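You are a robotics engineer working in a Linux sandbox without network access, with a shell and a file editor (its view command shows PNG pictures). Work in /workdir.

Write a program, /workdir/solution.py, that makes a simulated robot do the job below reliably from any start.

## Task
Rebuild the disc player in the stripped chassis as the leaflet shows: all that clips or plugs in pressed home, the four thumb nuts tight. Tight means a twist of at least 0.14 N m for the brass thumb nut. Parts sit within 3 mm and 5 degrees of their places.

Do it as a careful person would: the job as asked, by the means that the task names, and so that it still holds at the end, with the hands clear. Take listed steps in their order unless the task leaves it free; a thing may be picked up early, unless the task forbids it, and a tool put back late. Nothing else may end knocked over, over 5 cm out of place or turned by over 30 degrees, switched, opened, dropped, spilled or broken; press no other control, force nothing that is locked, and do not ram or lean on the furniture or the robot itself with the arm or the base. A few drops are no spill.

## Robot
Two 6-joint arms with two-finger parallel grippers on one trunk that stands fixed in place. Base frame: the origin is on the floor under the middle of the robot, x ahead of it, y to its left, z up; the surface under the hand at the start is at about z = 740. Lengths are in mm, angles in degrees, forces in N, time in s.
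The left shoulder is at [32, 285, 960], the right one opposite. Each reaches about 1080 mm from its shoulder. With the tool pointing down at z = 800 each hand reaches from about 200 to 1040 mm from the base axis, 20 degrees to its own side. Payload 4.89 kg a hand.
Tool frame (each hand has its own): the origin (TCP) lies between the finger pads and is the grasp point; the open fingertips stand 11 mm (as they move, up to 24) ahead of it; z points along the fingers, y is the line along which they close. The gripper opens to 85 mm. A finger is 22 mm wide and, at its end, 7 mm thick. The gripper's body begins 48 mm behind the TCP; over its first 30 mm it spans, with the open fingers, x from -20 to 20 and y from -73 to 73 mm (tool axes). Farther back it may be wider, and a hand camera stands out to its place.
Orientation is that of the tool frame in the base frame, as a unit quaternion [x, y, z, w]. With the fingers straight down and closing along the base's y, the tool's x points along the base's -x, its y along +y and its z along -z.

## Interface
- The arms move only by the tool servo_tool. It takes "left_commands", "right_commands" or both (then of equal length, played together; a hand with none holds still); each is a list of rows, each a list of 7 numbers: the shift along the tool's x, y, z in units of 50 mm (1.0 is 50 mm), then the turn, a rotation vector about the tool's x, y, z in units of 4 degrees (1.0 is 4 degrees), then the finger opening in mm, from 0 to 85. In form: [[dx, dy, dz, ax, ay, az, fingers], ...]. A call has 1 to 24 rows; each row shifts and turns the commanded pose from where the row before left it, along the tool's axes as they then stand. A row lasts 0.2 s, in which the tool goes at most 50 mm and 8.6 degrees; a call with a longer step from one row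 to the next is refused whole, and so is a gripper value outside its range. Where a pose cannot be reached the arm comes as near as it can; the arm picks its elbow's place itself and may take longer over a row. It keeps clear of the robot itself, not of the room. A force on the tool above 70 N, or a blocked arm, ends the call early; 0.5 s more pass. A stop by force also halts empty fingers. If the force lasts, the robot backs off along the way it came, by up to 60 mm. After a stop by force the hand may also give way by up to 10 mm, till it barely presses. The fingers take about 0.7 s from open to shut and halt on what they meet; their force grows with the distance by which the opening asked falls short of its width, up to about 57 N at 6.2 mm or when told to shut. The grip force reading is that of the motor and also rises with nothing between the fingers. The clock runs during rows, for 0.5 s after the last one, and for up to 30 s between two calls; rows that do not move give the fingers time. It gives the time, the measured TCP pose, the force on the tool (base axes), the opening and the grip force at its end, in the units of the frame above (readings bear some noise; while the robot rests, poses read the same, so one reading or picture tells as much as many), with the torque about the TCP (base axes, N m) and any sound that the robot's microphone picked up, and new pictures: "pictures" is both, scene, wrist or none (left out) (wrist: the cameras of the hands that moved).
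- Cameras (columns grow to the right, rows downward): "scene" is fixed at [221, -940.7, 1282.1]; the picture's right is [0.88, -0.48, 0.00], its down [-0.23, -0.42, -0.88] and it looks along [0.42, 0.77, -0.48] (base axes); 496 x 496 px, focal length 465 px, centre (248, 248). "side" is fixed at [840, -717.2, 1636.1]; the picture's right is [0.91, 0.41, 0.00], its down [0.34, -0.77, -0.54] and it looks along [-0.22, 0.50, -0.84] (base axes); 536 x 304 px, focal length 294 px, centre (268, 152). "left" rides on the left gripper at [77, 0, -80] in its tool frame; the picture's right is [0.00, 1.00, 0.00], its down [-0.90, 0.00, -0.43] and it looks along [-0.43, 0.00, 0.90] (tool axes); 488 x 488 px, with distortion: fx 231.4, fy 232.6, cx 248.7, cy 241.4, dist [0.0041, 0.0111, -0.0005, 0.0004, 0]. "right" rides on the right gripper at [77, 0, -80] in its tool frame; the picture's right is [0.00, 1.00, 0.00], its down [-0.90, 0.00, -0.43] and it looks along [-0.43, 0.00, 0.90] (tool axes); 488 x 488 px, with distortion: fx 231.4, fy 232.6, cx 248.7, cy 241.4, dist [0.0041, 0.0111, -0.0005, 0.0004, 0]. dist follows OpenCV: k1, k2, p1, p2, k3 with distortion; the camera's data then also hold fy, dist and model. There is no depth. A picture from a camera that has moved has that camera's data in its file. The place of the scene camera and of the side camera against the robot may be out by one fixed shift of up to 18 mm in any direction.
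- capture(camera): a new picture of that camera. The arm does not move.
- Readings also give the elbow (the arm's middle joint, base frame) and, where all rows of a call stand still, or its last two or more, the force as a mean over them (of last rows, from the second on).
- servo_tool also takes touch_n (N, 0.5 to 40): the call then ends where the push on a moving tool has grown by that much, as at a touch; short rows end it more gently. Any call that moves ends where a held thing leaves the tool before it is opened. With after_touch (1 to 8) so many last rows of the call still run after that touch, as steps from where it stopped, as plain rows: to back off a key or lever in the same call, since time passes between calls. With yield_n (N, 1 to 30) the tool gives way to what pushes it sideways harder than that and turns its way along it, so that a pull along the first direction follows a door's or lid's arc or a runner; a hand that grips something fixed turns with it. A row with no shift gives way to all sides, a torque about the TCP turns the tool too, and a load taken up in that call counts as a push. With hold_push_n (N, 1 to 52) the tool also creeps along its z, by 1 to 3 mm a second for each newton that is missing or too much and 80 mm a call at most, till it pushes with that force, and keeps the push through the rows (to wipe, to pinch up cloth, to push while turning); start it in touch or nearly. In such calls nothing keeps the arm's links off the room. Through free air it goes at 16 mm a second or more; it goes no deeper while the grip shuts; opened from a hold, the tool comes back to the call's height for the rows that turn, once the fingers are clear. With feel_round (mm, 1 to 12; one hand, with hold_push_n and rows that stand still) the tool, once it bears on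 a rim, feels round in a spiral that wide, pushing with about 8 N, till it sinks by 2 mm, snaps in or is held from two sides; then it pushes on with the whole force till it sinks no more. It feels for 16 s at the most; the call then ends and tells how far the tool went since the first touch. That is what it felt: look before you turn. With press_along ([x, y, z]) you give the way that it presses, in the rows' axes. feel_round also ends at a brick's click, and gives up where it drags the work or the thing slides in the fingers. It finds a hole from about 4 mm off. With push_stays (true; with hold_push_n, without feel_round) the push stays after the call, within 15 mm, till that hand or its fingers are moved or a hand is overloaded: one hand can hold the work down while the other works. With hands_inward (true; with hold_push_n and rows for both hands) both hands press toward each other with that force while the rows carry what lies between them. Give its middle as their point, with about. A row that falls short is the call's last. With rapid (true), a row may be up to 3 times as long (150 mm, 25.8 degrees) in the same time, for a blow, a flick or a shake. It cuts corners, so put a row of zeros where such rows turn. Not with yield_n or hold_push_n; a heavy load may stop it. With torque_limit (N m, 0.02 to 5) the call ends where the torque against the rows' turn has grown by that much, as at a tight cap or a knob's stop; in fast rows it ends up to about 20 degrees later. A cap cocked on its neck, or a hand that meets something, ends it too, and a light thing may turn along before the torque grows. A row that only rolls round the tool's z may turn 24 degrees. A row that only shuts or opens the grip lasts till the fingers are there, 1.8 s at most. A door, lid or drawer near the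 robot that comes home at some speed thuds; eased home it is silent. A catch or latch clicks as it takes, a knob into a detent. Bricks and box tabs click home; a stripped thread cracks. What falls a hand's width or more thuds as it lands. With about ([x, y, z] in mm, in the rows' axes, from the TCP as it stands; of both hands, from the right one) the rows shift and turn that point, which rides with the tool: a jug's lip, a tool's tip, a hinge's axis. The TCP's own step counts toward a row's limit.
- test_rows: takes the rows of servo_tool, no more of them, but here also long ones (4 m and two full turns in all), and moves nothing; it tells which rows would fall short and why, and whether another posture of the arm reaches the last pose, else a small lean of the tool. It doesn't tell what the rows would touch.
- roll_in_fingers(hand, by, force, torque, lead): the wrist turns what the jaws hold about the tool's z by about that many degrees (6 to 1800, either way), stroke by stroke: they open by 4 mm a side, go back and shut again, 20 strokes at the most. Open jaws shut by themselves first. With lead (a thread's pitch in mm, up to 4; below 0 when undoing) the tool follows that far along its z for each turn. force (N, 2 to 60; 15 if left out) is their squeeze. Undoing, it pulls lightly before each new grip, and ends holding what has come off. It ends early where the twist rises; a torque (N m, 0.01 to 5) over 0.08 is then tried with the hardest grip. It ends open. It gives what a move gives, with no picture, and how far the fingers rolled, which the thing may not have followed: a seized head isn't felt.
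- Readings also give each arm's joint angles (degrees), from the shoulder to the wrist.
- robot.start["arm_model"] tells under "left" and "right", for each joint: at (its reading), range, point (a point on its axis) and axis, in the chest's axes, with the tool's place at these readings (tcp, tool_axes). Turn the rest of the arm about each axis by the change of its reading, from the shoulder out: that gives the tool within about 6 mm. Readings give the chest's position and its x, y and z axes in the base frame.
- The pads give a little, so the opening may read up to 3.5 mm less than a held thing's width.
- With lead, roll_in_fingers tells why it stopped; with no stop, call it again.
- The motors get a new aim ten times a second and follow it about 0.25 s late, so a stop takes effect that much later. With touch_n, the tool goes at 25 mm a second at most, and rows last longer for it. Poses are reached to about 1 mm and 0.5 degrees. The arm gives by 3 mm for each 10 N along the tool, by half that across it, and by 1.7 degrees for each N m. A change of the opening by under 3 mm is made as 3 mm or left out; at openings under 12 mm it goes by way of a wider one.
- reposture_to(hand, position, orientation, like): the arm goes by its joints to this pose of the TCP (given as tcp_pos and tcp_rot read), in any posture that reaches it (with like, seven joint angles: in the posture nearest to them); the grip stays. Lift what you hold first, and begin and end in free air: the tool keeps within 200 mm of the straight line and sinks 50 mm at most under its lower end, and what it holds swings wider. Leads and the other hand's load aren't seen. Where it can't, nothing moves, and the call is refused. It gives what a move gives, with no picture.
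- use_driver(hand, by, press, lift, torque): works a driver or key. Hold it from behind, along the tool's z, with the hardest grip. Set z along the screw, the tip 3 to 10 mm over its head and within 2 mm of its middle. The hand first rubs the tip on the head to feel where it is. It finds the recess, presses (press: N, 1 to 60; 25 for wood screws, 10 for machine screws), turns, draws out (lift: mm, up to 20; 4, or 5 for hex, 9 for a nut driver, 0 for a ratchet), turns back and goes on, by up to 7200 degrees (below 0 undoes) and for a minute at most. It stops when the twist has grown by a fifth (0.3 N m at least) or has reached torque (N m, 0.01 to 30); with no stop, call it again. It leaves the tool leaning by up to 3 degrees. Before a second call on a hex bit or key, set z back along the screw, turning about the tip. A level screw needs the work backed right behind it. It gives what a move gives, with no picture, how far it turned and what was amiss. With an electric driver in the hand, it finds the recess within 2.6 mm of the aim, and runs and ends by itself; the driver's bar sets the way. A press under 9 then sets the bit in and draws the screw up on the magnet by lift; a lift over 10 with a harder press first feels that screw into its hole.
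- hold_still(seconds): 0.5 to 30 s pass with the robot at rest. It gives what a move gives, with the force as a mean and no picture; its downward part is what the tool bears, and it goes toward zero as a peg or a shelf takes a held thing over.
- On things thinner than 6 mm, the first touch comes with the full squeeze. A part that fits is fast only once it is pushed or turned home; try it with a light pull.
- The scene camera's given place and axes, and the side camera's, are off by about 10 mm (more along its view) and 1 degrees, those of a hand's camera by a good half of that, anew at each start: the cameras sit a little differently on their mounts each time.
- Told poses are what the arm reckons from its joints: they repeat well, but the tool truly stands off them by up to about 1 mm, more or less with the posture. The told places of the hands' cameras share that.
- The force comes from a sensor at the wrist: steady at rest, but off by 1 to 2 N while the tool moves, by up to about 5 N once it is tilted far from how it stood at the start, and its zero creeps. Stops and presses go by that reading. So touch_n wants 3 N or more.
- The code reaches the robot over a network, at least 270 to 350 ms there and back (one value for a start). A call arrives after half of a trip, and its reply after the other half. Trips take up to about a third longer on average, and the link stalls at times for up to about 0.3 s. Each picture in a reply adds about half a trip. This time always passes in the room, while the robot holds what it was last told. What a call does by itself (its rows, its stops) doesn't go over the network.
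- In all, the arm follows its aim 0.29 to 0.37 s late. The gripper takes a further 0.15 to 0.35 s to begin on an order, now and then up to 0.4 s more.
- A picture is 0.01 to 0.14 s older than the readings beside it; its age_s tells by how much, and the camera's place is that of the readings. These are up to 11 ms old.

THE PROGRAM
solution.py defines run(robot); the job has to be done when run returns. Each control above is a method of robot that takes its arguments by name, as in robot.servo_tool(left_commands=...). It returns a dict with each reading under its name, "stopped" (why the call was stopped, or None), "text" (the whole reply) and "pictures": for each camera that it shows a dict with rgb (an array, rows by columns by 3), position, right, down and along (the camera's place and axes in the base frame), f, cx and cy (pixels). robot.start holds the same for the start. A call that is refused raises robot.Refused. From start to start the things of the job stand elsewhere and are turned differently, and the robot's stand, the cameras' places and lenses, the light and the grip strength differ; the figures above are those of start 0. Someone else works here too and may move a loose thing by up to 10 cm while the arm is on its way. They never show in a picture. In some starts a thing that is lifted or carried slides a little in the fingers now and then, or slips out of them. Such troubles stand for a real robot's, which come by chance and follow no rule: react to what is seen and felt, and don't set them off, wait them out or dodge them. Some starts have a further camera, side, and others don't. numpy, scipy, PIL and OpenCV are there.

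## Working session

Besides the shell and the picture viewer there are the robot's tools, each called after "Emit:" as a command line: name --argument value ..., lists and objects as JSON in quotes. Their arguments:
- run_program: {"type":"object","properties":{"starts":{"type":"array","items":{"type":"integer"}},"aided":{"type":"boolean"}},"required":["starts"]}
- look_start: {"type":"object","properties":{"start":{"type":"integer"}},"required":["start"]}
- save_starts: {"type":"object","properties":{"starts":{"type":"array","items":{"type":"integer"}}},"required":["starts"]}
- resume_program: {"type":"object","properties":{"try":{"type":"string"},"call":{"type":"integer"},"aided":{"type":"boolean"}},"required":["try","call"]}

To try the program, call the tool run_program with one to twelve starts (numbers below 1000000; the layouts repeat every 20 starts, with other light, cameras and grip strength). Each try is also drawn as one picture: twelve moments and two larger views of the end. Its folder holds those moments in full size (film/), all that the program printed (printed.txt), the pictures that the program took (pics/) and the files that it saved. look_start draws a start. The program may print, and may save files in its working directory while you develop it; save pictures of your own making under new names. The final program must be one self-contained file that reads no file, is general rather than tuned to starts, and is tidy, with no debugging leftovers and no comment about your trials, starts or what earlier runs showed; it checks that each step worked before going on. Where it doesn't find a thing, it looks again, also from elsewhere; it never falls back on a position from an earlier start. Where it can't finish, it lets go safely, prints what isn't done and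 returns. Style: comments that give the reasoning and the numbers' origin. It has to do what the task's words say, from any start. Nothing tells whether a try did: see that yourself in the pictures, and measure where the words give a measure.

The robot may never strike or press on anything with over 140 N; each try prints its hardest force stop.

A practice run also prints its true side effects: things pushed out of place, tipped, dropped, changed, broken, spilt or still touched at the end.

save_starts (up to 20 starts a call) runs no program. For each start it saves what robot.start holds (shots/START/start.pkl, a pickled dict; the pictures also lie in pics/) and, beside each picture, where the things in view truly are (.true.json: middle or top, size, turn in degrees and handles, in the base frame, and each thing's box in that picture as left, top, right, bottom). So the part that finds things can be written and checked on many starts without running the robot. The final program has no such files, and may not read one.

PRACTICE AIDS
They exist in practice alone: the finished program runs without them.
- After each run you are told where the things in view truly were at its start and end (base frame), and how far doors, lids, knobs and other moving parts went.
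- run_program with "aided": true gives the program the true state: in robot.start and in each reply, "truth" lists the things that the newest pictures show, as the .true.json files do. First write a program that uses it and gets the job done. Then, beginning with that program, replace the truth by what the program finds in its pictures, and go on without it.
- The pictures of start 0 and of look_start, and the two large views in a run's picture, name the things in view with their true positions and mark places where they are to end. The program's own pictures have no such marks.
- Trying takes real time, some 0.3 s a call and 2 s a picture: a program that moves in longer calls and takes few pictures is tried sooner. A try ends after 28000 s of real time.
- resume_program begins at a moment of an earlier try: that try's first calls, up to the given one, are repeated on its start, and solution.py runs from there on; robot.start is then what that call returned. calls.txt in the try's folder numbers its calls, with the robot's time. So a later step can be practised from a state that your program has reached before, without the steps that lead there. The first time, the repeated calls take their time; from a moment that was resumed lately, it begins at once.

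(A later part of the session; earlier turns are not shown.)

```bash
cd /workdir && cat src/h_handling.py src/e_arm.py
```

```text
# ---------------------------------------------------------------------------------------------
# Taking parts up and putting them down
# ---------------------------------------------------------------------------------------------

STEEPEST = -np.cos(np.radians(62))  # the tool leans no farther from straight down
ACROSS = 240  # farther over the robot's middle, an arm would meet the other one


@dataclass(eq=False)
class Goal:
    place: np.ndarray
    cost: float
    kind: str  # "seat", "holder" or "mat"


@dataclass(eq=False)
class Plan:
    cost: float
    part: Part
    arm: Arm
    grip: Grip
    start: np.ndarray  # the part's pose, as the twin or spin that the grip is meant for
    opening: float  # of the fingers as they come down
    goal: Goal
    hold: object = None  # the part's pose in the tool, while it is held


def back(tool, distance):
    return tool @ shift(0, 0, -distance)


class Handling(Looking):
    def strain(self, arm, tool):
        """A cost for the arm's posture: a turned wrist, a stretched elbow, a reach across."""
        joints = arm.joints(tool)
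        if joints is None or arm.joints(back(tool, 45)) is None or arm.sign * tool[1, 3] < -ACROSS:
            return np.inf
        across_middle = -arm.sign * apply(inverse(self.room.frame), tool[:3, 3])[1]
        return ((joints[5] / 130) ** 2 + (max(0, 45 - joints[2]) / 25) ** 2
                + max(0, across_middle - 60) / 60 + (angle(tool[:3, 2], -Z) / 50) ** 2)

    def clears_ground(self, tool, opening):
        """The fingertips may brush the ground, but must miss the mat's edge."""
        return gap(moved(tool, 1.7 * Z), opening, [(GROUND, self.room.frame)], 1) >= 1

    def room_to_open(self, arm, tool, width, things, slacks):
        """The best opening for fingers that come to or leave this pose, and a cost for how
        tight it is there; each slack is a gap between a pad and the part."""
        best = np.inf, None
        if (not all(self.room.reaches(arm, back(tool, distance)) for distance in (30, 0))
                or gap(tool, width, things[1:], 0) < -1):
            return best
        for slack in slacks:
            opening = min(width + 2 * slack, 85)
            least = 4 if self.clears_ground(tool, opening) else 0
            for distance in (0, 12, 30):
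                least = gap(back(tool, distance), opening, things[1:], least) if least > 0 else least
            if least > 0:
                best = min(best, (2 / (least + 0.5) + 2 / slack - 0.7, opening))
            if least >= 4:
                break
        return best

    def plan(self, part, goals, shunned=(), shallower=0):
        """The cheapest way to take a part up and let it go at one of the goals, or None.
        Tool poses like the shunned ones have failed before, and cost more."""
        kind, things, best = part.kind, self.room.things(but=[part]), None
        starts, ways = kind.spun(part.place, 7.5 if shallower else 15, self.room.frame[:3, 0]), []
        for grip in (replace(grip, tool=back(grip.tool, shallower)) for grip in kind.grips if grip.spare >= shallower):
            wanted = [goal for goal in goals if (grip.seats or goal.kind != "seat")
                      and (goal.place @ grip.tool)[2, 2] < STEEPEST]
            upright = [start for start in starts if wanted and (start @ grip.tool)[2, 2] < STEEPEST
                       and all(self.clears_ground(start @ grip.tool, grip.width + more) for more in (0, 3))]
            for arm in self.arms.values():
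                takes = [(self.strain(arm, start @ grip.tool) + grip.cost, start) for start in upright]
                takes = [(cost + sum(2 * (apart(start @ grip.tool, each)[1] < 20) for each in shunned), start)
                         for cost, start in takes if cost < np.inf]
                ends = sorted(((goal.cost + self.strain(arm, goal.place @ grip.tool), goal)
                               for goal in wanted if takes), key=first)
                ways += [(cost + ends[0][0], cost, arm, grip, start, ends) for cost, start in takes]
        leaving = {}
        for bound, cost, arm, grip, start, ends in sorted(ways, key=first):
            if bound >= (best.cost if best else np.inf):
                break
            tight, opening = self.room_to_open(arm, start @ grip.tool, grip.width, things, (6, 4, 2.5, 1.5))
            for end, goal in ends:
                if cost + tight + end >= (best.cost if best else np.inf):
                    break
                if (arm, grip, goal) not in leaving:
                    tool = moved(goal.place @ grip.tool, grip.short * Z)
                    leaving[arm, grip, goal] = self.room_to_open(arm, tool, grip.width, things, (2,))[0]
                total = cost + tight + end + leaving[arm, grip, goal]
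                if total < (best.cost if best else np.inf):
                    best = Plan(total, part, arm, grip, start, opening, goal)
        return best

    def resting_places(self, part):
        """Goals for a part that cannot go from where it lies to its seat: upright, which for
        the tuner is in its holder, or failing that any way up on a free piece of the mat."""
        kind, goals = part.kind, []
        if kind.solid is TUNER:
            goals += [Goal(self.room.frame @ TUNER_HOLDER @ each, 0, "holder") for each in (LEVEL, HALF_TURN)]
        for side, (k, (rest, _)) in itertools.product(self.arms, enumerate(kind.rests)):
            if k or kind.solid not in (TUNER, DISPLAY):  # these two cannot stand by themselves
                lying = rest @ pose(-kind.solid.centre)
                lying = moved(lying, -Z * kind.solid.bottom(lying))
                spot = pose(self.room.free_spot(side, but=[part]))
                goals += [Goal(spot @ turn(Z, yaw) @ each, 6 if k else 0, "mat") for yaw in range(0, 360, 30)
                          for each in (kind.spun(lying, 90) if k else [lying])]
        return goals

    def way_to_drag(self, part):
        """For a part that no grip suits: an arm, a pose of its shut fingers on top of the part,
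        and a shift that takes the part to where it can be gripped. None if there is none."""
        solid, lying, things = part.kind.solid, part.place, self.room.things(but=[part])
        middle, top = apply(lying, solid.centre), apply(lying, solid.creases(1)[0])[:, 2].max()
        lengthwise = lying[:3, solid.size.argmax()] * solid.size.max()
        tools = [shift(*(middle + share * lengthwise)[:2], top + fingertip(0)) @ turn(Z, yaw) @ DOWN @ shift(aside, 0, 0)
                 for aside in (0, -7, 7) for share in (0, -0.25, 0.25) for yaw in range(0, 360, 15)]
        tools = [(arm, tool) for tool in tools for arm in self.arms.values()
                 if self.strain(arm, tool) < 4 and self.room.free(arm, tool, 0, things, 1.5)]

        def room(way):  # lifted a little, or the ground under it would count
            return min(clearance((solid, moved(lying, way + 2 * Z)), thing, 0) for thing in things)

        goals, found = self.resting_places(part), []
        for way in (30 * turn(Z, heading)[:3, 0] for heading in range(0, 360, 30)):
            shares = [share * way for share in (0.2, 0.6, 1)]
            hand_on = next(((arm, tool) for arm, tool in tools
                            if all(self.room.free(arm, moved(tool, each), 0, things, 1) for each in shares)), None)
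            if hand_on and min(map(room, shares)) > room(0 * way) - 0.3:
                part.place = moved(lying, way)
                onward = self.plan(part, goals)
                part.place = lying
                found += [(onward.cost, *hand_on, way)] if onward else []
        return min(found, key=first)[1:] if found else None

    def drag(self, part, arm, tool, way):
        self.travel(arm, moved(tool, 12 * Z), 0)
        arm.lower(15, 3)
        arm.move([moved(arm.aim, way)], stride=2, hold_push_n=4)
        arm.move([moved(arm.aim, 25 * Z)], stride=5)
        part.place = moved(part.place, way)

    def close_views(self, arm, tool):
        """Two views of a grip's place, taken with the hand turned as for the grip: the arm's own
        errors are then the same in the pictures as in the grip."""
        things, views = self.room.things(), []
        for offsets in ([(-60, 0, -55), (0, 55, -50), (0, -55, -50), (-30, 0, -70), (0, 0, -80)],
                        [(0, 0, -30), (0, 0, -40)]):
            for spot, jaw in ((tool @ shift(*offset), jaw) for jaw in (85, 45) for offset in offsets):
                if self.room.free(arm, spot, jaw, things, 5) and self.room.route(arm, arm.aim, spot, jaw, things):
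                    self.travel(arm, spot, jaw, look=True)
                    views.append(arm.view())
                    break
        if not views:
            raise Trouble("there is no place to look from")
        return views

    def close_look(self, plan):
        """Measures the part's pose from near by. Tells whether the plan still suits it."""
        part, kind = plan.part, plan.part.kind
        others, lean = self.room.things(but=[part])[1:], min(4, 150 / kind.solid.extent)
        views, guesses, tries = [], kind.mistakes(part.place), []
        if kind.solid is PANEL:  # from over its middle, neither its face nor its ends show
            ends = apply(inverse(self.room.frame) @ part.place, [(0, -110, 0), (0, 110, 0)])
            views = list(filter(None, (self.look_from(plan.arm, (x - 110, y, 200), tilt=0) for x, y, _ in ends)))
            guesses = [by_its_buttons(part.place, views, others)]
        views += self.close_views(plan.arm, plan.start @ plan.grip.tool)
        for k, place in enumerate(guesses):
            for reach in (12, 5):
                freedom = leeway(upright_at(kind.solid, place), (1.5, 1.5, 1), [lean] * 3)
                place, worth = fit(kind.solid, place, views, freedom, others, reach)
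            tries.append((worth + 0.3 * likeness(kind.solid, place, views, others) - 0.04 * bool(k), worth, place))
        score, worth, place = max(tries, key=first)
        if score < 0.3:
            raise Lost("it is not where it was")
        # Two views give a small part's height and lean less well than the surface under it does.
        # Laid flat, a fit loses up to 0.07 of its worth; over 0.12 if the part really leans.
        flat = kind.settled(place, self.room.frame[2, 3])
        if flat is not None:
            freedom = leeway(upright_at(kind.solid, flat), (1, 1, 0.15), (0.05, 0.05, lean))
            flat, flat_worth = fit(kind.solid, flat, views, freedom, others, 6)
            place = flat if flat_worth > worth - 0.09 else place
        distance, degrees = kind.apart(place, part.place)
        part.place = place
        plan.start = kind.nearest(part.place, plan.start)
        return distance < 4 and degrees < 10

    def take(self, plan):
        """Comes down on the part, shuts the fingers and lifts it."""
        arm, grip = plan.arm, plan.grip
        tool = plan.start @ grip.tool
        arm.move([back(tool, 25)], plan.opening, rest=2)
        if not arm.move([tool], stride=5, touch_n=6) and apart(arm.tool, tool)[0] > 2.5:
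            raise Lost("the fingers met something")
        arm.settle(tool, (1.2, 1.2, 0.7))
        hold = inverse(arm.tool) @ plan.start
        arm.move([], 0, rest=3)
        # The pads give by up to 3.5 mm, and a damper by 3 mm more.
        if not max(grip.width - 6.5, 1.5) < arm.opening < grip.width + 1.5:
            arm.move([], plan.opening, rest=1)
            raise Lost("the fingers did not close on it")
        if not arm.move([moved(arm.aim, 20 * Z)], stride=5, touch_n=25):
            arm.lower(20)
            arm.move([], plan.opening, rest=1)
            raise Lost("it does not come free")
        plan.hold = shift(0, -(hold @ grip.tool)[1, 3], 0) @ hold  # the pads draw it to their middle

    def see_held(self, plan, view):
        """Corrects the held part's pose in the tool by a picture. It may sit as it was gripped,
        have sagged and turned between the pads, or have slid any way between them. One view
        tells little about distance, so a wider guess has to fit clearly better."""
        solid, place, tries = plan.part.kind.solid, view.tool @ plan.hold, []
        pinch = inverse(plan.hold) @ shift(0, 0, fingertip(plan.arm.opening) - 5)
        sag = leeway(pinch, (0.15, 0.15, 0.15), (0.1, 3, 0.5))
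        sag[:3, 2] = 3 * place[2, :3]
        for freedom, reach, doubt in ((leeway(pinch, (0.15, 0.15, 0.15), (0.1, 0.3, 0.5)), 6, 0), (sag, 24, 0.05),
                                      (leeway(pinch, (2, 0.2, 3), (0.2, 5, 0.7)), 28, 0.11)):
            found, worth = fit(solid, place, [view], freedom, (), reach)
            if not doubt or worth > 0.33:  # a squeezed damper fits no guess well
                tries.append((worth - doubt, found))
        plan.hold = inverse(view.tool) @ max(tries, key=first)[1]

    def bring_over(self, plan, place, height):
        """Carries the part to a height over a pose. Returns a view from there."""
        self.travel(plan.arm, moved(place, height * Z) @ inverse(plan.hold),
                    load=(plan.part.kind.solid, plan.hold), but=[plan.part], look=True)
        view = plan.arm.view()
        self.see_held(plan, view)
        return view

    def put_down(self, plan, place, short):
        """Sets the part down at a pose; the fingers may meet the ground short of it."""
        arm = plan.arm
        self.bring_over(plan, place, short + 30)
        arm.move([moved(place, (short + 12) * Z) @ inverse(plan.hold)], stride=5, touch_n=6)
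        arm.lower(18, 4)
        plan.part.place = place
        self.let_go(plan)

    def let_go(self, plan):
        plan.arm.move([], plan.grip.width + 4.5, rest=2)
        plan.hold = None
        plan.arm.move([back(plan.arm.aim, 30)], stride=10, look=True)
# ---------------------------------------------------------------------------------------------
# One arm: its kinematics, its moves and its camera
# ---------------------------------------------------------------------------------------------

DOWN = pose(rotation=np.diag([-1.0, 1.0, -1.0]))  # fingers down, camera toward the robot


class Trouble(Exception):
    """A step did not work out; it may be tried again."""


class Lost(Trouble):
    """The part is not where it was thought to be."""


class Stuck(Exception):
    """A step did not work out, and trying it again would not help."""


class Eye:
    """A hand camera: told is its pose on the tool as reported, mount the correction to that,
    cast the mat's hue in its pictures."""

    def __init__(self, told):
        self.told, self.mount, self.cast = told, np.eye(4), np.array([-0.2, 0.03])

    @property
    def on_tool(self):
        return self.told @ self.mount


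class Arm:
    # Read off robot.start["arm_model"]: link lengths, and how far the upper arm, the forearm
    # and the wrist stand toward the robot's middle from the first joint's axis.
    UPPER, FORE, WRIST, TOOL = 425, 392, 100, 242
    INSETS = 138, 7, 134

    def __init__(self, robot, side):
        self.robot, self.side = robot, side
        self.sign = 1 if side == "left" else -1
        model = robot.start["arm_model"][side]
        self.root = np.add(robot.start["chest position"], model["point"][0])
        self.limits = np.delete(np.array(model["range"]), 2, axis=0) + (4, -4)  # the third is fixed
        self.snaps, self.bent = 0, False
        self.read(robot.start)
        self.aim, self.jaw = self.tool, min(self.opening, 85)
        self.eye = Eye(inverse(self.tool) @ told_place(robot.start["pictures"][side]))

    def read(self, reply):
        self.reply = reply
        self.tool = pose(reply[self.side + "_tcp_pos"],
                         Rotation.from_quat(reply[self.side + "_tcp_rot"]).as_matrix())
        self.opening = reply[self.side + "_opening"]
        self.force = np.array(reply[self.side + "_contact_force"])
        self.listen(reply)

    def listen(self, reply):
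        self.snaps += any(line.startswith("heard") and "snap" in line for line in reply["text"].splitlines())

    def joints(self, tool):
        """The six joint angles for a tool pose, elbow up and wrist behind; None if out of reach."""
        wrist = tool[:3, 3] - self.TOOL * tool[:3, 2] - self.root
        radius = np.hypot(*wrist[:2])
        if radius < self.INSETS[2] + 30:
            return None
        heading = np.arctan2(wrist[1], wrist[0]) + self.sign * np.arcsin(self.INSETS[2] / radius)
        ahead = np.array([np.cos(heading), np.sin(heading), 0])
        left = np.cross(Z, ahead)
        link = unit(np.cross(tool[:3, 2], left))
        x, z = (wrist - self.WRIST * link) @ np.array([ahead, Z]).T
        cosine = (x * x + z * z - self.UPPER ** 2 - self.FORE ** 2) / (2 * self.UPPER * self.FORE)
        if abs(cosine) > 0.985:  # a straight elbow cannot follow small moves
            return None
        elbow = np.arccos(cosine)
        shoulder = np.arctan2(x, z) - np.arctan2(self.FORE * np.sin(elbow), self.UPPER + self.FORE * cosine)
        found = np.degrees([-self.sign * heading, shoulder, elbow,
                            shoulder + elbow + np.arctan2(link[2], link @ ahead),
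                            np.arccos(-self.sign * tool[:3, 2] @ left),
                            -self.sign * np.arctan2(link @ tool[:3, 1], -link @ tool[:3, 0])])
        within = (found > self.limits[:, 0]) & (found < self.limits[:, 1])
        return found if within.all() and 25 < found[4] < 155 else None  # the wrist locks at 0 and 180

    def chain(self, joints):
        """The tool pose at these joint angles, and balls (x, y, z, radius) that cover the arm."""
        frame = pose(self.root) @ turn(Z, -self.sign * joints[0])
        upper = frame @ turn(Y, joints[1])
        fore = upper @ shift(0, 0, self.UPPER) @ turn(Y, joints[2])
        link = fore @ shift(0, -self.sign * self.INSETS[2], self.FORE) @ turn(Y, -joints[3])
        wrist = link @ shift(self.WRIST, 0, 0) @ turn(X, self.sign * (joints[4] - 90))
        tool = wrist @ shift(0, 0, -self.TOOL) @ turn(Z, self.sign * joints[5]) @ DOWN
        a, b, c = -self.sign * np.array(self.INSETS)
        spans = [(upper, (0, a, 150), (0, a, self.UPPER), 62), (fore, (0, b, 0), (0, b, self.FORE), 48),
                 (fore, (0, self.sign * 10, 0), (0, a, 0), 62),
                 (fore, (0, self.sign * 14, self.FORE - 70), (0, self.sign * 14, self.FORE), 50),
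                 (fore, (0, 0, self.FORE), (0, c, self.FORE), 46),
                 (link, (-20, 0, 0), (self.WRIST, 0, 0), 46), (wrist, (0, 0, 20), (0, 0, -60), 46)]
        return tool, np.vstack([np.c_[apply(place, np.linspace(start, end, 8)), np.full(8, radius)]
                                for place, start, end, radius in spans])

    def rows(self, poses, jaw, stride):
        """servo_tool's rows through these poses: at most stride mm and 8.3 degrees each."""
        rows, last = [], self.aim
        for goal in poses:
            step = step_of(inverse(last) @ goal)
            count = max(1, int(np.ceil(max(np.linalg.norm(step[:3]) / stride, np.linalg.norm(step[3:]) / 8.3))))
            start = last
            for k in range(1, count + 1):
                here = start @ twist(step * k / count)
                rows.append(([*(step_of(inverse(last) @ here) / (50, 50, 50, 4, 4, 4)), jaw], here))
                last = here
        return rows

    def move(self, poses, jaw=None, stride=48, rest=0, look=False, **options):
        """Moves through the poses and rests for some rows. Tells whether it got to the end."""
        self.jaw = self.jaw if jaw is None else float(np.clip(jaw, 0, 85))
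        rows = self.rows(list(poses) + [poses[-1] if poses else self.aim] * rest, self.jaw, stride)
        while rows:
            now, rows = rows[:24], rows[24:]
            self.read(self.robot.servo_tool(**{self.side + "_commands": [row for row, _ in now]},
                                            pictures="wrist" if look and not rows else "none", **options))
            self.aim = now[-1][1]
            if self.reply["stopped"] or re.search("out of reach|leant on", self.reply["text"]):
                self.aim = self.tool
                if "left the tool" in (self.reply["stopped"] or ""):
                    raise Lost("it slipped out of the fingers")
                return False
        distance, degrees = apart(self.aim, self.tool)
        pushing, free = "hold_push_n" in options, np.linalg.norm(self.force) < 6
        if pushing or (free and (self.bent or distance > 3 or degrees > 1.5)):
            self.aim = self.tool  # the robot has shifted its own aim
        self.bent = pushing or (self.bent and not free)
        return True

    def settle(self, goal, within):
        """Nudges the tool toward a pose. The joints move in steps worth about 1 mm, so a small
        nudge does nothing or too much, and it may take a few."""
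        for _ in range(4):
            miss = goal[:3, 3] - self.tool[:3, 3]
            if (np.abs(miss) < within).all():
                break
            self.move([moved(self.aim, 0.6 * miss)])

    def lower(self, distance, force=5, **options):
        """Goes straight down, at 10 mm a second, till it touches. Tells whether it did."""
        return not self.move([moved(self.aim, -distance * Z)], stride=2, touch_n=force, **options)

    def push(self, force, aside=(0, 0, 0), **options):
        """Presses straight down, however the tool leans, after a small shift."""
        self.move([moved(self.aim, aside)], rest=3, hold_push_n=force, press_along=list(-self.aim[2, :3]), **options)

    def roll(self, degrees, torque, lead):
        """Screws on what the fingers hold, and leaves them open. Tells whether the twist rose to
        the torque, and how far they rolled."""
        self.read(self.robot.roll_in_fingers(hand=self.side, by=degrees, torque=torque, lead=lead))
        self.aim, self.jaw = self.tool, self.opening
        text = self.reply["text"]
        return "rose to the torque" in text, abs(float(re.search(r"rolled: (\S+)", text)[1]))

    def view(self):
        """The picture that came with the last move, or a new one."""
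        reply = self.reply
        if self.side not in (reply.get("pictures") or {}):
            reply = self.robot.capture(camera=self.side)
            self.listen(reply)
        return View(reply["pictures"][self.side], self.eye, self.opening)
```

```bash
cd /workdir && cat src/g_looking.py src/f_workplace.py; cat dev/harness.py; cat dev/sub.py dev/sm.py dev/fz.py
```

```text
# ---------------------------------------------------------------------------------------------
# Looking round: the chassis, the cameras' seats and the loose parts
# ---------------------------------------------------------------------------------------------

# Where loose parts are looked for, in the player's frame: left of the chassis, right, behind.
AREAS = {1: ((-340, 130), (300, 530)), -1: ((-340, -530), (300, -130)), 0: ((90, -280), (240, 320))}


class Looking:
    def __init__(self, robot):
        self.robot, self.room = robot, Workplace()
        self.arms = {arm.sign: arm for arm in (Arm(robot, "left"), Arm(robot, "right"))}
        self.active = None

    def travel(self, arm, goal, jaw=None, load=None, but=(), look=False):
        """Takes an arm to a pose through free air. Only one arm at a time is over the bench."""
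        if self.active not in (None, arm):
            self.park(self.active)
        self.active = arm
        opening = arm.opening if jaw is None else jaw
        way = self.room.route(arm, arm.aim, goal, min(opening, 85), self.room.things(but), load)
        if way is None:
            raise Trouble("no free way for the arm")
        if load:  # it comes down by feel, since things may have been moved
            arrived = arm.move(way[:-1], stride=30) and arm.move([goal], stride=5, rest=1, look=look, touch_n=12)
        else:
            arrived = arm.move(way, jaw, rest=1, look=look)
        if not arrived:
            raise Trouble("the arm was stopped on its way")

    def park(self, arm):
        self.active = None
        self.travel(arm, shift(400, arm.sign * 330, 1000) @ DOWN)
        self.active = None

    def look_from(self, arm, camera, yaw=0, tilt=12, jaw=85):
        """A view with the camera at or near this point of the player's frame, or None.

        The camera looks 25 degrees toward the fingers, so a tool tilted by 12 degrees sees what
        lies under it best; where that is too far out, the tool leans the other way."""
        frame, things = self.room.frame, self.room.things()
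        options = itertools.product((0, -12, -24, -36), (0, -30, -60, -90, 30), (0, -30, -60, -90))
        for lean, dx, dy in sorted(options, key=lambda each: np.hypot(*each[1:]) - 2 * each[0]):
            tool = frame @ turn(Z, yaw) @ turn(Y, tilt + lean) @ DOWN
            spot = apply(frame, np.add(camera, (dx, arm.sign * dy, 0)))
            tool = moved(tool, spot - (tool @ arm.eye.on_tool)[:3, 3])
            if self.room.free(arm, tool, jaw, things, 8) and self.room.route(arm, arm.aim, tool, 85, things):
                self.travel(arm, tool, jaw, look=True)
                return arm.view()
        return None

    def get_bearings(self, arm):
        """Finds the chassis and corrects the arm's camera by it. Returns the views taken."""
        views = [View(self.robot.start["pictures"][arm.side], arm.eye, self.robot.start[arm.side + "_opening"])]
        for x, y in ((590, 60), (500, 0), (680, 0), (590, 200)):
            self.travel(arm, shift(x, arm.sign * y, 1040) @ DOWN, 85, look=True)
            views.append(arm.view())
            find_fingers(arm.eye, views[-2:])
            frame, worth = find_chassis(views[-1:])
            if worth > 0.24:  # a chassis scores over 0.3
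                break
        else:
            raise Trouble("the chassis was not found")
        self.room.frame = self.room.chassis = frame
        for camera, yaw, tilt, jaw in (((-90, 20), 0, 0, 60), ((-20, 160), -75, 0, 25),
                                       ((0, -30), 75, 0, 85), ((-140, 120), 0, -12, 85)):
            views.append(self.look_from(arm, (camera[0], arm.sign * camera[1], 200), arm.sign * yaw, tilt, jaw))
        views = [view for view in views[1:] if view]
        self.room.frame = self.room.chassis = calibrate(arm.eye, views, frame)[0]
        find_cast(arm.eye, views, self.room.frame)
        return views

    def see_chassis(self, arm):
        """Finds the chassis anew from above, in case it has been shifted."""
        room = self.room
        x, y, _ = (inverse(room.frame) @ room.chassis)[:3, 3]
        views = list(filter(None, (self.look_from(arm, (x - 60, y + dy, 260)) for dy in (-60, 60))))
        parts = [(part.kind.solid, inverse(room.chassis) @ part.place) for part in room.parts if part.home]
        for place in (room.chassis, find_chassis(views)[0]) if views else ():
            for reach in (14, 6):
                place, worth = fit(CHASSIS, place, views, leeway(LEVEL, (4, 4, 0.3), (0.01, 0.01, 1)),
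                                   [(solid, place @ each) for solid, each in parts], reach)
            if worth > 0.3:
                return room.move_chassis(place)

    def sweep(self, arm, height=220, offset=0):
        """Views that show each spot on an arm's side of the bench from two places or more."""
        stations = [(-240, 270), (-100, 270), (40, 270), (110, 120 + 40 * arm.sign), (180, 270),
                    (180, 400), (40, 400), (-100, 400), (-240, 400)]
        views = [self.look_from(arm, (x + offset, arm.sign * (y - offset), height)) for x, y in stations]
        return [view for view in views if view]

    def find(self, parts, views, area, inside=False):
        """Looks for these parts in an area of the player's frame, and notes those that show.
        For the bench the chassis is blanked out of the pictures, so its inside is searched apart."""
        room, hiders = self.room, [(LEAFLET, self.room.frame @ self.room.leaflet)]
        ways = [(Relief(views, room.frame, area, hiders + [(CHASSIS, room.chassis)]), on_the_bench)]
        if inside:
            ways.append((Relief(views, room.frame, area, hiders), in_the_chassis))
        for kind in KINDS.values():
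            wanted = [part for part in parts if part.kind is kind and part.place is None]
            things = [each for each in room.things() if each[0] not in (GROUND, FURNITURE)]
            found = [each for way in ways if wanted for each in search(kind, len(wanted), *way, views, things)]
            for part, (_, place) in zip(wanted, sorted(found, key=first, reverse=True)):
                part.place = place

    def look_round(self, parts, spot):
        """Looks for these parts within 130 mm of a point: a thing is moved by 100 mm at most."""
        x, y, _ = apply(inverse(self.room.frame), spot)
        arm = self.arms[1 if y > 0 else -1]
        views = [self.look_from(arm, (x + dx, y + dy, 200)) for dx, dy in ((-70, -60), (-70, 60), (50, 60), (50, -60))]
        self.find(parts, [view for view in views if view], ((x - 130, y - 130), (x + 130, y + 130)), True)

    def look_again(self, parts, height):
        """Looks for these parts all over the bench, from other places than the survey's."""
        for side, arm in self.arms.items():
            if any(part.place is None for part in parts):
                self.find(parts, self.sweep(arm, height, 35), AREAS[side])
        for x, y in ((130, 130), (130, -90), (0, 90), (0, -90), (-190, 0)):
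            if any(part.place is None for part in parts):
                self.look_round(parts, apply(self.room.frame, (x, y, 0)))

    def survey(self):
        self.park(self.arms[-1])
        over, swept = [], {}
        for side, arm in self.arms.items():
            over += self.get_bearings(arm)
            swept[side] = self.sweep(arm)
        room = self.room
        swept[0] = over + [view for side in self.arms for view in swept[side]
                           if apply(inverse(room.frame), view.camera[:3, 3]) @ (1, -side / 2, 0) > -130]
        worth, leaflet = find_leaflet(swept[0], room.frame)
        if worth > 0.4:
            room.leaflet = inverse(room.frame) @ leaflet
        for side in (0, 1, -1):
            self.find([part for part in room.parts if part.kind.side == side], swept[side], AREAS[side])
        for side in (1, -1):
            if any(part.place is None for part in room.parts):
                self.find(room.parts, swept[side], AREAS[side])
# ---------------------------------------------------------------------------------------------
# The workplace as the program knows it, and ways through it
# ---------------------------------------------------------------------------------------------

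CRUISE = 80  # height of the lowest point on long ways: the finished player is 65 mm high


@dataclass(eq=False)
class Part:
    kind: Kind
    place: object = None  # its pose; None while it has not been found
    home: bool = False


def gap(tool, opening, things, limit, load=None):
    """The room left round the hand and its load (solid, pose in the tool), up to limit."""
    moving = [(hand(round(opening)), tool)] + ([(load[0], tool @ load[1])] if load else [])
    for one, other in itertools.product(moving, things):
        limit = clearance(one, other, limit)
        if limit < -2:
            break
    return limit


class Workplace:
    def __init__(self):
        # The frame is where the chassis stood at first; the chassis itself is loose and may shift.
        self.frame = self.chassis = shift(650, 0, BENCH + MAT_THICKNESS)  # until it has been seen
        self.leaflet = LEAFLET_PLACE
        self.parts = [Part(KINDS[step.name]) for step in STEPS]

    def fixtures(self):
        return ([(solid, self.frame) for solid in (GROUND, HOLDERS, FURNITURE)]
                + [(CHASSIS, self.chassis), (LEAFLET, self.frame @ self.leaflet)])

    def move_chassis(self, place):
        for part in self.parts:
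            if part.home:
                part.place = place @ inverse(self.chassis) @ part.place
        self.chassis = place

    def things(self, but=()):
        return self.fixtures() + [(part.kind.solid, part.place) for part in self.parts
                                  if part.place is not None and part not in but]

    def free_spot(self, side, but):
        """The point on one half of the mat that has the most room round it."""
        spots = apply(self.frame, [(x, side * y, 12) for x in range(-70, 161, 15) for y in range(240, 391, 15)])
        room = np.min([solid.distance(apply(inverse(place), spots)) for solid, place in self.things(but)[1:]], axis=0)
        return spots[np.argmax(np.minimum(room, 90) - np.abs(spots[:, 0] - 650) / 20)] - 12 * Z

    def reaches(self, arm, tool):
        """Whether the arm gets to this pose with its links clear of the furniture."""
        joints = arm.joints(tool)
        if joints is None:
            return False
        balls = arm.chain(joints)[1]
        return not any((solid.distance(apply(inverse(place), balls[:, :3])) < balls[:, 3] + 8).any()
                       for solid, place in self.fixtures())

    def free(self, arm, tool, opening, things, room, load=None):
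        """Whether the arm gets to this pose with so much room round the hand and its load."""
        return self.reaches(arm, tool) and gap(tool, opening, things, room, load) >= room

    def aloft(self, arm, tool, load, height):
        """The pose lifted till all of hand and load is this far over the mat."""
        moving = [(hand(40), tool)] + ([(load[0], tool @ load[1])] if load else [])
        lowest = min(solid.bottom(place) for solid, place in moving)
        lifted = moved(tool, Z * max(0, self.frame[2, 3] + height - lowest))
        inward = unit((arm.root - tool[:3, 3]) * (1, 1, 0))
        for back in (0, 30, 60):  # far out, the arm has to draw in to get up
            if arm.joints(moved(lifted, inward * back)) is not None:
                return moved(lifted, inward * back)
        return lifted

    def route(self, arm, start, goal, *conditions):
        """Poses that lead from start to goal in free air, or None. Near the shelf the arm may
        have to go round by the middle of its half of the mat."""
        way = self.leg(arm, start, goal, *conditions)
        if way is None:
            hub = self.frame @ shift(40, arm.sign * 220, 190) @ DOWN
            there = self.leg(arm, start, hub, *conditions)
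            on = there and self.leg(arm, hub, goal, *conditions)
            way = on and there + on
        return way

    def leg(self, arm, start, goal, opening, things, load=None):
        """Up, over and down. The middle part runs evenly in the joints, which keeps it inside
        their ranges."""
        near = apart(start, goal)[0] < 130
        for height, room in [(0, 12)] * int(near) + [(CRUISE, 2), (CRUISE + 70, 2)]:
            up, over = (self.aloft(arm, end, load, height) for end in (start, goal))
            ends = arm.joints(up), arm.joints(over)
            if ends[0] is None or ends[1] is None:
                continue
            count = int(max(apart(up, over)[0] / 42, np.abs(ends[1] - ends[0]).max() / 7.5)) + 1
            middle = [arm.chain(joints)[0] for joints in np.linspace(*ends, count + 1)[1:-1]]
            halves = [a @ twist(step_of(inverse(a) @ b) * share) for a, b in ((start, up), (over, goal))
                      for share in (0.3, 0.6, 1.0) if apart(a, b)[0] > 1]
            if all(self.free(arm, each, opening, things, room, load) for each in halves + middle):
                # The arm lags its aim by about 0.3 s; a second row at a corner keeps it square.
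                return ([up, up] * int(apart(start, up)[0] > 1) + middle
                        + [over, over] * int(apart(over, goal)[0] > 1) + [goal])
        return None
# development only: logs calls and fits, saves checkpoints
exec(open('/workdir/dev/all.py').read())
import re,traceback,copy
VERBOSE=[0];LOG=open('log.txt','w');T0=time.time();NAMES={id(v):k for k,v in list(globals().items()) if isinstance(v,Solid)}
def log(*a): print(*a,file=LOG,flush=True)
def r1(x,n=1): return str(np.round(np.asarray(x,float),n).tolist()).replace(' ','')
class Proxy:
    def __init__(s,robot,n=0): s.r=robot;s.n=n;s.start=robot.start;s.Refused=robot.Refused;s.job=None;s.truth={};s.last=[];s.jaw=0
    def __getattr__(s,name):
        f=getattr(s.r,name)
        def g(**k):
            s.n+=1
            try: r=f(**k)
            except Exception as e: log(s.n,name,'REFUSED',e);raise
            s.last=r.get('truth') or s.last
            h=k.get('hand') or ('left' if 'left_commands' in k else 'right' if 'right_commands' in k else None)
            if h and (VERBOSE[0] or r['stopped'] or 'heard' in r['text'] or len(k)>2 or name!='servo_tool' or 'reach' in r['text'] or abs(k[h+'_commands'][-1][6]-s.jaw)>1):
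                s.jaw=k[h+'_commands'][-1][6] if name=='servo_tool' else -9
                rows=k.get(h+'_commands');o={a:b for a,b in k.items() if a not in(h+'_commands','pictures','hand','press_along')}
                txt=' | '.join(l for l in r['text'].split('\n') if not re.match(r'(t|left[_ ][\w \']*|right[_ ][\w \']*|chest \w+|picture.*|truth|stops so far|hardest press[^:]*):',l) and l.strip())
                F=s.job.room.frame if s.job else np.eye(4)
                log(f"  {s.n} t{r['t']:.0f} {h[0]}",name if not rows else f'{len(rows)}r j{rows[-1][6]:.0f}',o or '','@',r1(apply(inverse(F),r[h+'_tcp_pos'])),'F',r1(r[h+'_contact_force']),'M',r1(r[h+'_moment'],2),'o',r[h+'_opening'],r[h+'_finger_force'],re.sub(r'stopped in row (\d+) \(\w+ hand\):',r'r\1',txt)[:500].replace('the force on the tool changed by as much as was asked; the commanded pose now lies on the row\'s line, as far along as the tool got','TOUCH'))
            return r
        return g
_fit=fit;SHOW=[0];NPIC=[0]
def fit(solid,place,views,freedom,things=(),reach=12):
    p,w=_fit(solid,place,views,freedom,things,reach)
    if SHOW[0]:
        NPIC[0]+=1;c=pose(solid.centre)
        log(f'    fit#{NPIC[0]}',NAMES.get(id(solid)),len(views),'v d',r1(apply(p,solid.centre)-apply(place,solid.centre),2),r1(step_of(p@inverse(place))[3:]),f'w {w:.2f}')
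        pickle.dump((NAMES.get(id(solid)),place,p,freedom,[(NAMES.get(id(a)),b) for a,b in things],[dict(vars(v),smooth=None,eye=vars(v.eye).copy(),rgb=cv2.imencode('.png',v.rgb)[1]) for v in views]),open(f'fit{NPIC[0]}.pkl','wb'))
    return p,w
def quiet(f):
    def g(*a,**k):
        old=SHOW[0];SHOW[0]=0
        try: return f(*a,**k)
        finally: SHOW[0]=old
    return g
search=quiet(search);find_chassis=quiet(find_chassis);find_leaflet=quiet(find_leaflet)
def save(job,tag):
    n=job.robot.n
    st=dict(n=n,frame=job.room.frame,chassis=job.room.chassis,leaflet=job.room.leaflet,parts=[(p.place,p.home) for p in job.room.parts],active=job.active and job.active.sign,
      arms={s:dict(eye=vars(a.eye).copy(),aim=a.aim,jaw=a.jaw,root=a.root,limits=a.limits) for s,a in job.arms.items()},model=job.robot.start['arm_model'],extra={k:v for k,v in vars(job).items() if k not in('robot','room','arms','active')} and None)
    pickle.dump(st,open(f'ck{n}.pkl','wb'));log('CHECKPOINT',n,tag,f'real {time.time()-T0:.0f} cpu {time.process_time():.0f}')
def load(cls,robot,path):
    st=pickle.load(open(path,'rb'));px=Proxy(robot,st['n']);px.start=dict(robot.start);px.start['arm_model']=st['model']
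    fake=dict(position=[0,0,0],right=[1,0,0],down=[0,1,0],along=[0,0,1]);px.start['pictures']=dict(left=fake,right=fake)
    job=cls(px);px.job=job;job.room.frame=st['frame'];job.room.chassis=st.get('chassis',st['frame']);job.room.leaflet=st['leaflet'];job.active=job.arms.get(st['active'])
    for p,(a,b) in zip(job.room.parts,st['parts']): p.place,p.home=a,b
    for s,a in job.arms.items():
        d=st['arms'][s];vars(a.eye).update(d['eye']);a.aim=d['aim'] if apart(d['aim'],a.tool)[0]<3 else a.tool;a.jaw=d['jaw']
    return job
def parts(job):
    for p in job.room.parts: log('   ',p.kind.name,p.place is not None and (r1(apply(inverse(job.room.frame)@p.place,p.kind.solid.centre)),'tilt',round(angle(p.place[:3,2],Z))),p.home)
def traced(cls,name,check=False):
    f=getattr(cls,name)
    def g(self,*a,**k):
        if check: save(self,name+' '+' '.join(str(getattr(getattr(x,'kind',x),'name',x))[:40] for x in a[:1]))
        else: log('>',name,*[getattr(getattr(x,'kind',x),'name','') for x in a])
        try: return f(self,*a,**k)
        except Trouble as e:
            if not hasattr(e,'told'): log('! TROUBLE',name,e);e.told=1
            raise
    setattr(cls,name,g)
def sub(f,a,b):
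    f='/workdir/src/'+[x for x in __import__('os').listdir('/workdir/src') if x.startswith(f+'_')][0]
    s=open(f).read(); assert s.count(a)==1,(f,a,s.count(a)); open(f,'w').write(s.replace(a,b))
def between(f,a,z,b):
    f='/workdir/src/'+[x for x in __import__('os').listdir('/workdir/src') if x.startswith(f+'_')][0]
    s=open(f).read(); assert s.count(a)==1,(f,a,s.count(a)); i=s.index(a); j=s.index(z,i+1) if z else len(s); open(f,'w').write(s[:i]+b+s[j:])
# python dev/sm.py RUN_DIR... : one line per step: plans, troubles, time
import sys,re
for d in sys.argv[1:]:
    L=open(f'/workdir/runs/{d}/log.txt').read().split('\n');out=[];real=''
    for i,l in enumerate(L):
        if l.startswith('CHECKPOINT'):
            w=l.split();real=' '.join(w[-4:])
            if w[2]=='step': out.append([f'{w[3]}{w[4][:4]}@{w[1]}'])
        elif not out: 
            if 'look_again' in l and 'False' in l: print('  ',l.strip())
        elif l.startswith('PLAN'): m=re.search(r'(\w)\w+ open \S+ grip (\S+) -> (\w)',l);out[-1].append(''.join(m.groups()) if m else 'NONE')
        elif re.match(r'[a-z][a-z ]+: ',l): out[-1].append('['+l.split(': ',1)[1][:28]+']')
        elif 'seen False' in l: out[-1].append('replan')
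        elif 'sunk False' in l: out[-1].append('nosink')
        elif re.match(r'\w*(Error|Stuck|Trouble|Lost|Refused)\w*:',l): out[-1].append('!!'+l[:60])
        elif re.search(r'force on the tool (was|rose|went|above)|blocked|cracks|thud',l): out[-1].append('<'+(re.search(r'thud|crack|blocked',l) or ['force'])[0]+'>')
    print(d,real,'|',' '.join(o[0]+':'+'>'.join(o[1:]) for o in out if len(o)>2 or 'ALL' in sys.argv),[l for l in L if l.startswith('RESULT')][0][:40] if any(l.startswith('RESULT') for l in L) else '')
import sys,re,glob
for d in sys.argv[1:]:
    T=open(f'/workdir/runs/{d}/log.txt').read();m=re.search(r'CHECKPOINT \d+ step 3 .*?CHECKPOINT',T,re.S)
    if not m: continue
    for part in m[0].split('PLAN')[1:]:
        if 'off seat' not in part: continue
        g=re.search(r'grip (\S+)',part)[1];held=re.findall(r'FUSE 1 v d (\S+) \S+ w (\S+)',part)[:3]
        sunk=re.search(r'(\[\S+\]) F (\S+) M [^\n]*?(TOUCH[^\n]*)?\n\s+off seat sunk \w+ (\S+) (\S+)',part);s=re.search(r'seated (\S+) truth-belief (\S+)',part)
        t=re.findall(r"j0 \{'hold_push_n': (\d+)\} @ \[\S+,(\S+)\]([^\n]*)",part);snap=[a for a,b,c in t if 'snap' in c]
        print(d[-2:],'g'+g,' '.join(w for _,w in held),held[2][0],'sunk',sunk[4],sunk[5],'F',sunk[2],bool(sunk[3]),'| seen',s and s.groups(),'| z8',t[0][1],'snap',snap,'n',len(t))
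```

```bash
cd /workdir && grep -n -A12 "^MAINS" src/b_models.py; grep -n -A3 "^FUSE" src/b_models.py; grep -n -B1 -A16 "^def fingertip" src/b_models.py; cat dev/x_fuse3.py; ls runs | tail -20; cat runs/030*/log.txt | cut -c1-260 | head -80
```

```text
94:MAINS = Solid(
95-    box("brown", across(130), across(68), (0, 1.6)) + eyelets((-58, 44), 27)
96-    + box("yellow", (-9.8, 17.6), across(25.6), (1.6, 27))  # transformer
97-    + box("black", (-1, 9), across(26.2), (1.6, 27.3))
98-    + rod("black", (47, 0), 19.5, (1.6, 21.6)) + spot("metal", (47, 0), 15, 21.6)  # capacitor
99-    + mirrored(box("metal", (-44.7, -35.3), (10.4, 17.2), (1.6, 13.7))))  # fuse clips
100-SWITCH = Solid(
101-    mirrored(box("black", (1.7, 5.25), across(37.8), (0, 27.8)), axis=0)  # flanges
102-    + box("black", across(10.5), across(30), (0, 27.8))
103-    + box("black", (-19.6, -5.25), across(23.6), (0, 23.6))
104-    + box("red", (5.25, 7.4), across(15.8), (8, 21)))
105-FUSE = Solid(rod("white", (0, 0), 5.6, (-10, 10), axis=1) + mirrored(rod("metal", (0, 0), 5.9, (10, 16), axis=1)))
106-TUNER = Solid(
105:FUSE = Solid(rod("white", (0, 0), 5.6, (-10, 10), axis=1) + mirrored(rod("metal", (0, 0), 5.9, (10, 16), axis=1)))
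106-TUNER = Solid(
107-    box("metal", across(42), across(11.6), (0, 26.6))
108-    + box("metal", (-15, 3), across(2), (-6.6, 0)) + box("metal", (8.5, 15.5), across(2), (-6.6, 0))
5-
6:def fingertip(opening):
7-    """How far the fingertips stand ahead of the TCP: 11 mm when open, and more as their
8-    57.5 mm links swing in."""
9-    return np.sqrt(57.5 ** 2 - (opening / 2 - 5.7) ** 2) - 33
10-
11-
12-def pads(opening):
13-    """The finger pads, true enough to measure by: rubber on a pale core, with round corners."""
14-    face, tip, pieces = opening / 2, fingertip(opening), []
15-    for material, span in (("rubber", (face, face + 1.3)), ("core", (face + 1.3, face + 6.5))):
16-        pieces += (box(material, (-11, 11), span, (tip - 37.5, tip - 4.5))
17-                   + box(material, (-6.5, 6.5), span, (tip - 37.5, tip))
18-                   + mirrored(rod(material, (6.5, tip - 4.5), 9, span, axis=1), axis=0))
19-    return Solid(mirrored(pieces))
20-
21-
22-@functools.cache
exec(open('/workdir/dev/harness.py').read())
def run(robot):
    job=load(Job,robot,'/workdir/runs/028_start58/ck103.pkl');arm=job.arms[1];job.active=arm;arm.aim=arm.tool;arm.jaw=0
    part=job.room.parts[3];part.place=job.seat(STEPS[3]);base=arm.tool.copy();F=inverse(job.room.frame);job.robot.job=job;K=[0]
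    def tr(tag):
        r=robot.capture(camera='left');t=[t for t in r['truth'] if 'fuse' in t['name']];K[0]+=1
        cv2.imwrite(f'p{K[0]}.png',r['pictures']['left']['rgb'][::-1,::-1,::-1])
        log('TRUTH',tag,t and (r1(np.array(t[0]['centre'])-part.place[:3,3],1),{k:v for k,v in t[0].items() if k not in('name','centre','size','box')}),r1(arm.tool[:3,3]-base[:3,3]),arm.opening)
    import builtins
    for dx,dy in [(x,0) for x in (-3,-2,-1,0,1,2,3)]+[(0,y) for y in (-2,-1.3,-.6,.6,1.3,2)]+[(0,0)]:
        g=moved(base,(dx,dy,2.5));arm.move([moved(arm.aim,6*Z)]);arm.move([g],stride=3);arm.settle(g,(.3,.3,1));arm.lower(6,3);z0=arm.tool[:3,3]-base[:3,3];arm.push(6)
        log('PROBE',dx,dy,r1(z0),r1(arm.tool[:3,3]-base[:3,3]),r1(arm.force),r1(arm.reply['left_moment'],2))
    tr('pushed')
    arm.move([],36.5,rest=2);tr('open')
    arm.move([back(arm.aim,30)],stride=10);tr('up')
023_start43
023_start44
024_start43
025_start43
026_start43
027_start43
028_start48
028_start49
028_start50
028_start51
028_start52
028_start53
028_start54
028_start55
028_start56
028_start57
028_start58
028_start59
029_start58
030_start58
  106 t318 l 4r j0 {'touch_n': 3} @ [-35.1,137.2,61.2] F [0.4,0.6,1.2] M [-0.09,0.02,-0.01] o 32.0 51.8 r3 TOUCH
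  107 t319 l 4r j0 {'hold_push_n': 6} @ [-35.1,137.2,61.1] F [-0.8,1.2,5.8] M [-0.08,0.03,0.01] o 32.0 52.1 
PROBE -3 0 [-3.0,-0.1,0.8] [-3.0,-0.1,0.7] [-0.8,1.2,5.8] [-0.08,0.03,0.01]
  110 t323 l 4r j0 {'touch_n': 3} @ [-33.6,137.2,60.5] F [-0.1,0.4,1.1] M [-0.06,-0.02,-0.02] o 32.0 51.6 r4 TOUCH
  111 t325 l 4r j0 {'hold_push_n': 6} @ [-33.6,137.2,60.4] F [-0.9,1.5,5.3] M [-0.15,0.05,-0.02] o 32.0 52.2 
PROBE -2 0 [-1.5,-0.1,0.1] [-1.5,-0.1,0.0] [-0.9,1.5,5.3] [-0.15,0.05,-0.02]
  118 t333 l 3r j0 {'touch_n': 3} @ [-32.3,137.6,60.5] F [0.1,0.7,0.4] M [-0.09,-0.03,-0.01] o 32.0 51.5 r3 TOUCH
  119 t335 l 4r j0 {'hold_push_n': 6} @ [-32.3,137.5,60.3] F [-0.9,1.7,5.4] M [-0.13,0.03,-0.02] o 32.0 52.1 
PROBE -1 0 [-0.2,0.3,0.1] [-0.2,0.2,-0.1] [-0.9,1.7,5.4] [-0.13,0.03,-0.02]
  122 t338 l 3r j0 {'touch_n': 3} @ [-31.9,137.3,60.3] F [0.3,0.5,0.5] M [-0.06,0.01,0.0] o 32.0 51.8 r3 TOUCH
  123 t340 l 4r j0 {'hold_push_n': 6} @ [-31.8,137.5,60.1] F [-1.3,1.9,5.0] M [-0.06,-0.03,-0.01] o 32.0 51.4 
PROBE 0 0 [0.2,0.0,-0.1] [0.3,0.2,-0.3] [-1.3,1.9,5.0] [-0.06,-0.03,-0.01]
  130 t348 l 4r j0 {'touch_n': 3} @ [-31.6,137.5,60.6] F [-0.2,0.4,1.2] M [-0.09,-0.05,-0.01] o 32.0 51.4 r3 TOUCH
  131 t350 l 4r j0 {'hold_push_n': 6} @ [-31.5,137.4,60.3] F [-1.6,1.6,7.1] M [-0.13,0.05,-0.05] o 32.0 51.6 
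PROBE 1 0 [0.5,0.2,0.2] [0.6,0.1,-0.1] [-1.6,1.6,7.1] [-0.13,0.05,-0.05]
  134 t354 l 4r j0 {'touch_n': 3} @ [-30.0,137.3,61.0] F [-0.6,0.1,0.9] M [-0.04,-0.1,0.0] o 32.0 51.7 r4 TOUCH
  135 t355 l 4r j0 {'hold_push_n': 6} @ [-30.0,137.4,60.9] F [-2.1,1.4,7.5] M [-0.14,-0.04,-0.03] o 32.0 51.7 
PROBE 2 0 [2.1,0.0,0.6] [2.1,0.1,0.5] [-2.1,1.4,7.5] [-0.14,-0.04,-0.03]
  142 t363 l 3r j0 {'touch_n': 3} @ [-29.1,137.2,61.2] F [-0.3,0.8,0.9] M [-0.11,-0.05,0.0] o 32.0 51.9 r3 TOUCH
  143 t365 l 4r j0 {'hold_push_n': 6} @ [-29.1,137.2,61.2] F [-1.6,1.3,5.5] M [-0.14,-0.03,-0.02] o 32.0 51.8 
PROBE 3 0 [3.0,-0.1,0.8] [3.0,-0.1,0.8] [-1.6,1.3,5.5] [-0.14,-0.03,-0.02]
  150 t373 l 4r j0 {'touch_n': 3} @ [-31.9,135.1,61.0] F [0.0,-0.3,0.7] M [0.02,0.01,0.0] o 32.0 51.6 r4 TOUCH
  151 t375 l 4r j0 {'hold_push_n': 6} @ [-31.9,135.0,60.8] F [-1.2,0.5,5.1] M [0.07,0.05,0.03] o 32.0 51.6 
PROBE 0 -2 [0.2,-2.2,0.6] [0.2,-2.3,0.4] [-1.2,0.5,5.1] [0.07,0.05,0.03]
  154 t379 l 4r j0 {'touch_n': 3} @ [-32.6,135.8,61.1] F [-0.2,0.4,0.9] M [-0.08,-0.04,0.0] o 32.0 51.8 r4 TOUCH
  155 t381 l 4r j0 {'hold_push_n': 6} @ [-32.6,135.7,60.9] F [-1.0,0.6,5.2] M [0.01,0.04,0.02] o 32.0 51.9 
PROBE 0 -1.3 [-0.5,-1.5,0.7] [-0.5,-1.6,0.5] [-1.0,0.6,5.2] [0.01,0.04,0.02]
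  161 t388 l 4r j0 {'touch_n': 3} @ [-31.4,136.9,60.2] F [0.0,2.0,0.4] M [-0.15,0.0,-0.01] o 32.0 52.2 r4 TOUCH
  162 t389 l 4r j0 {'hold_push_n': 6} @ [-31.5,136.9,60.2] F [-0.5,4.0,7.1] M [-0.07,-0.03,-0.01] o 32.0 51.9 
PROBE 0 -0.6 [0.7,-0.4,-0.2] [0.6,-0.4,-0.2] [-0.5,4.0,7.1] [-0.07,-0.03,-0.01]
  169 t398 l 4r j0 {'touch_n': 3} @ [-31.3,137.9,60.9] F [0.0,0.2,0.6] M [-0.1,0.0,0.0] o 32.0 52.0 r4 TOUCH
  170 t399 l 4r j0 {'hold_push_n': 6} @ [-31.3,137.8,60.4] F [0.2,-0.2,6.5] M [-0.22,-0.03,-0.01] o 32.0 51.2 
PROBE 0 0.6 [0.8,0.6,0.5] [0.8,0.5,0.0] [0.2,-0.2,6.5] [-0.22,-0.03,-0.01]
  177 t407 l 4r j0 {'touch_n': 3} @ [-31.9,137.8,60.9] F [0.1,0.3,1.0] M [-0.13,0.01,0.0] o 32.0 51.9 r4 TOUCH
  178 t409 l 4r j0 {'hold_push_n': 6} @ [-31.8,137.8,60.6] F [-0.8,1.0,5.1] M [-0.18,0.07,-0.03] o 32.0 52.1 
PROBE 0 1.3 [0.2,0.5,0.5] [0.3,0.5,0.2] [-0.8,1.0,5.1] [-0.18,0.07,-0.03]
  181 t413 l 4r j0 {'touch_n': 3} @ [-32.3,139.6,60.7] F [-0.3,0.5,1.3] M [-0.06,-0.04,0.0] o 32.0 51.4 r3 TOUCH
  182 t414 l 4r j0 {'hold_push_n': 6} @ [-32.2,139.6,60.5] F [-1.3,0.5,5.3] M [-0.08,-0.04,-0.01] o 32.0 51.7 
PROBE 0 2 [-0.2,2.3,0.3] [-0.1,2.3,0.1] [-1.3,0.5,5.3] [-0.08,-0.04,-0.01]
  189 t423 l 3r j0 {'touch_n': 3} @ [-32.5,137.0,60.8] F [-0.5,0.6,0.9] M [-0.11,-0.09,-0.01] o 32.0 51.1 r3 TOUCH
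  190 t424 l 4r j0 {'hold_push_n': 6} @ [-32.5,137.0,60.6] F [-1.5,1.2,5.3] M [-0.11,-0.05,-0.01] o 32.0 52.0 
PROBE 0 0 [-0.4,-0.3,0.4] [-0.4,-0.3,0.2] [-1.5,1.2,5.3] [-0.11,-0.05,-0.01]
TRUTH pushed ('[-0.0,0.4,6.4]', {'yaw': 91.0, 'tilt': 0, 'foot_top_z': [784.0, 791.0]}) [-0.4,-0.3,0.2] 32.0
  191 t427 l 2r j36  @ [-32.5,137.0,60.6] F [-0.5,0.6,0.9] M [-0.1,-0.07,0.0] o 37.0 0.1 
TRUTH open ('[-0.0,0.4,6.4]', {'yaw': 90.0, 'tilt': 0, 'foot_top_z': [783.0, 790.0]}) [-0.4,-0.3,0.2] 37.0
TRUTH up ('[-0.0,0.4,6.4]', {'yaw': 90.0, 'tilt': 0, 'foot_top_z': [783.0, 790.0]}) [-0.6,-0.3,27.2] 37.0
```

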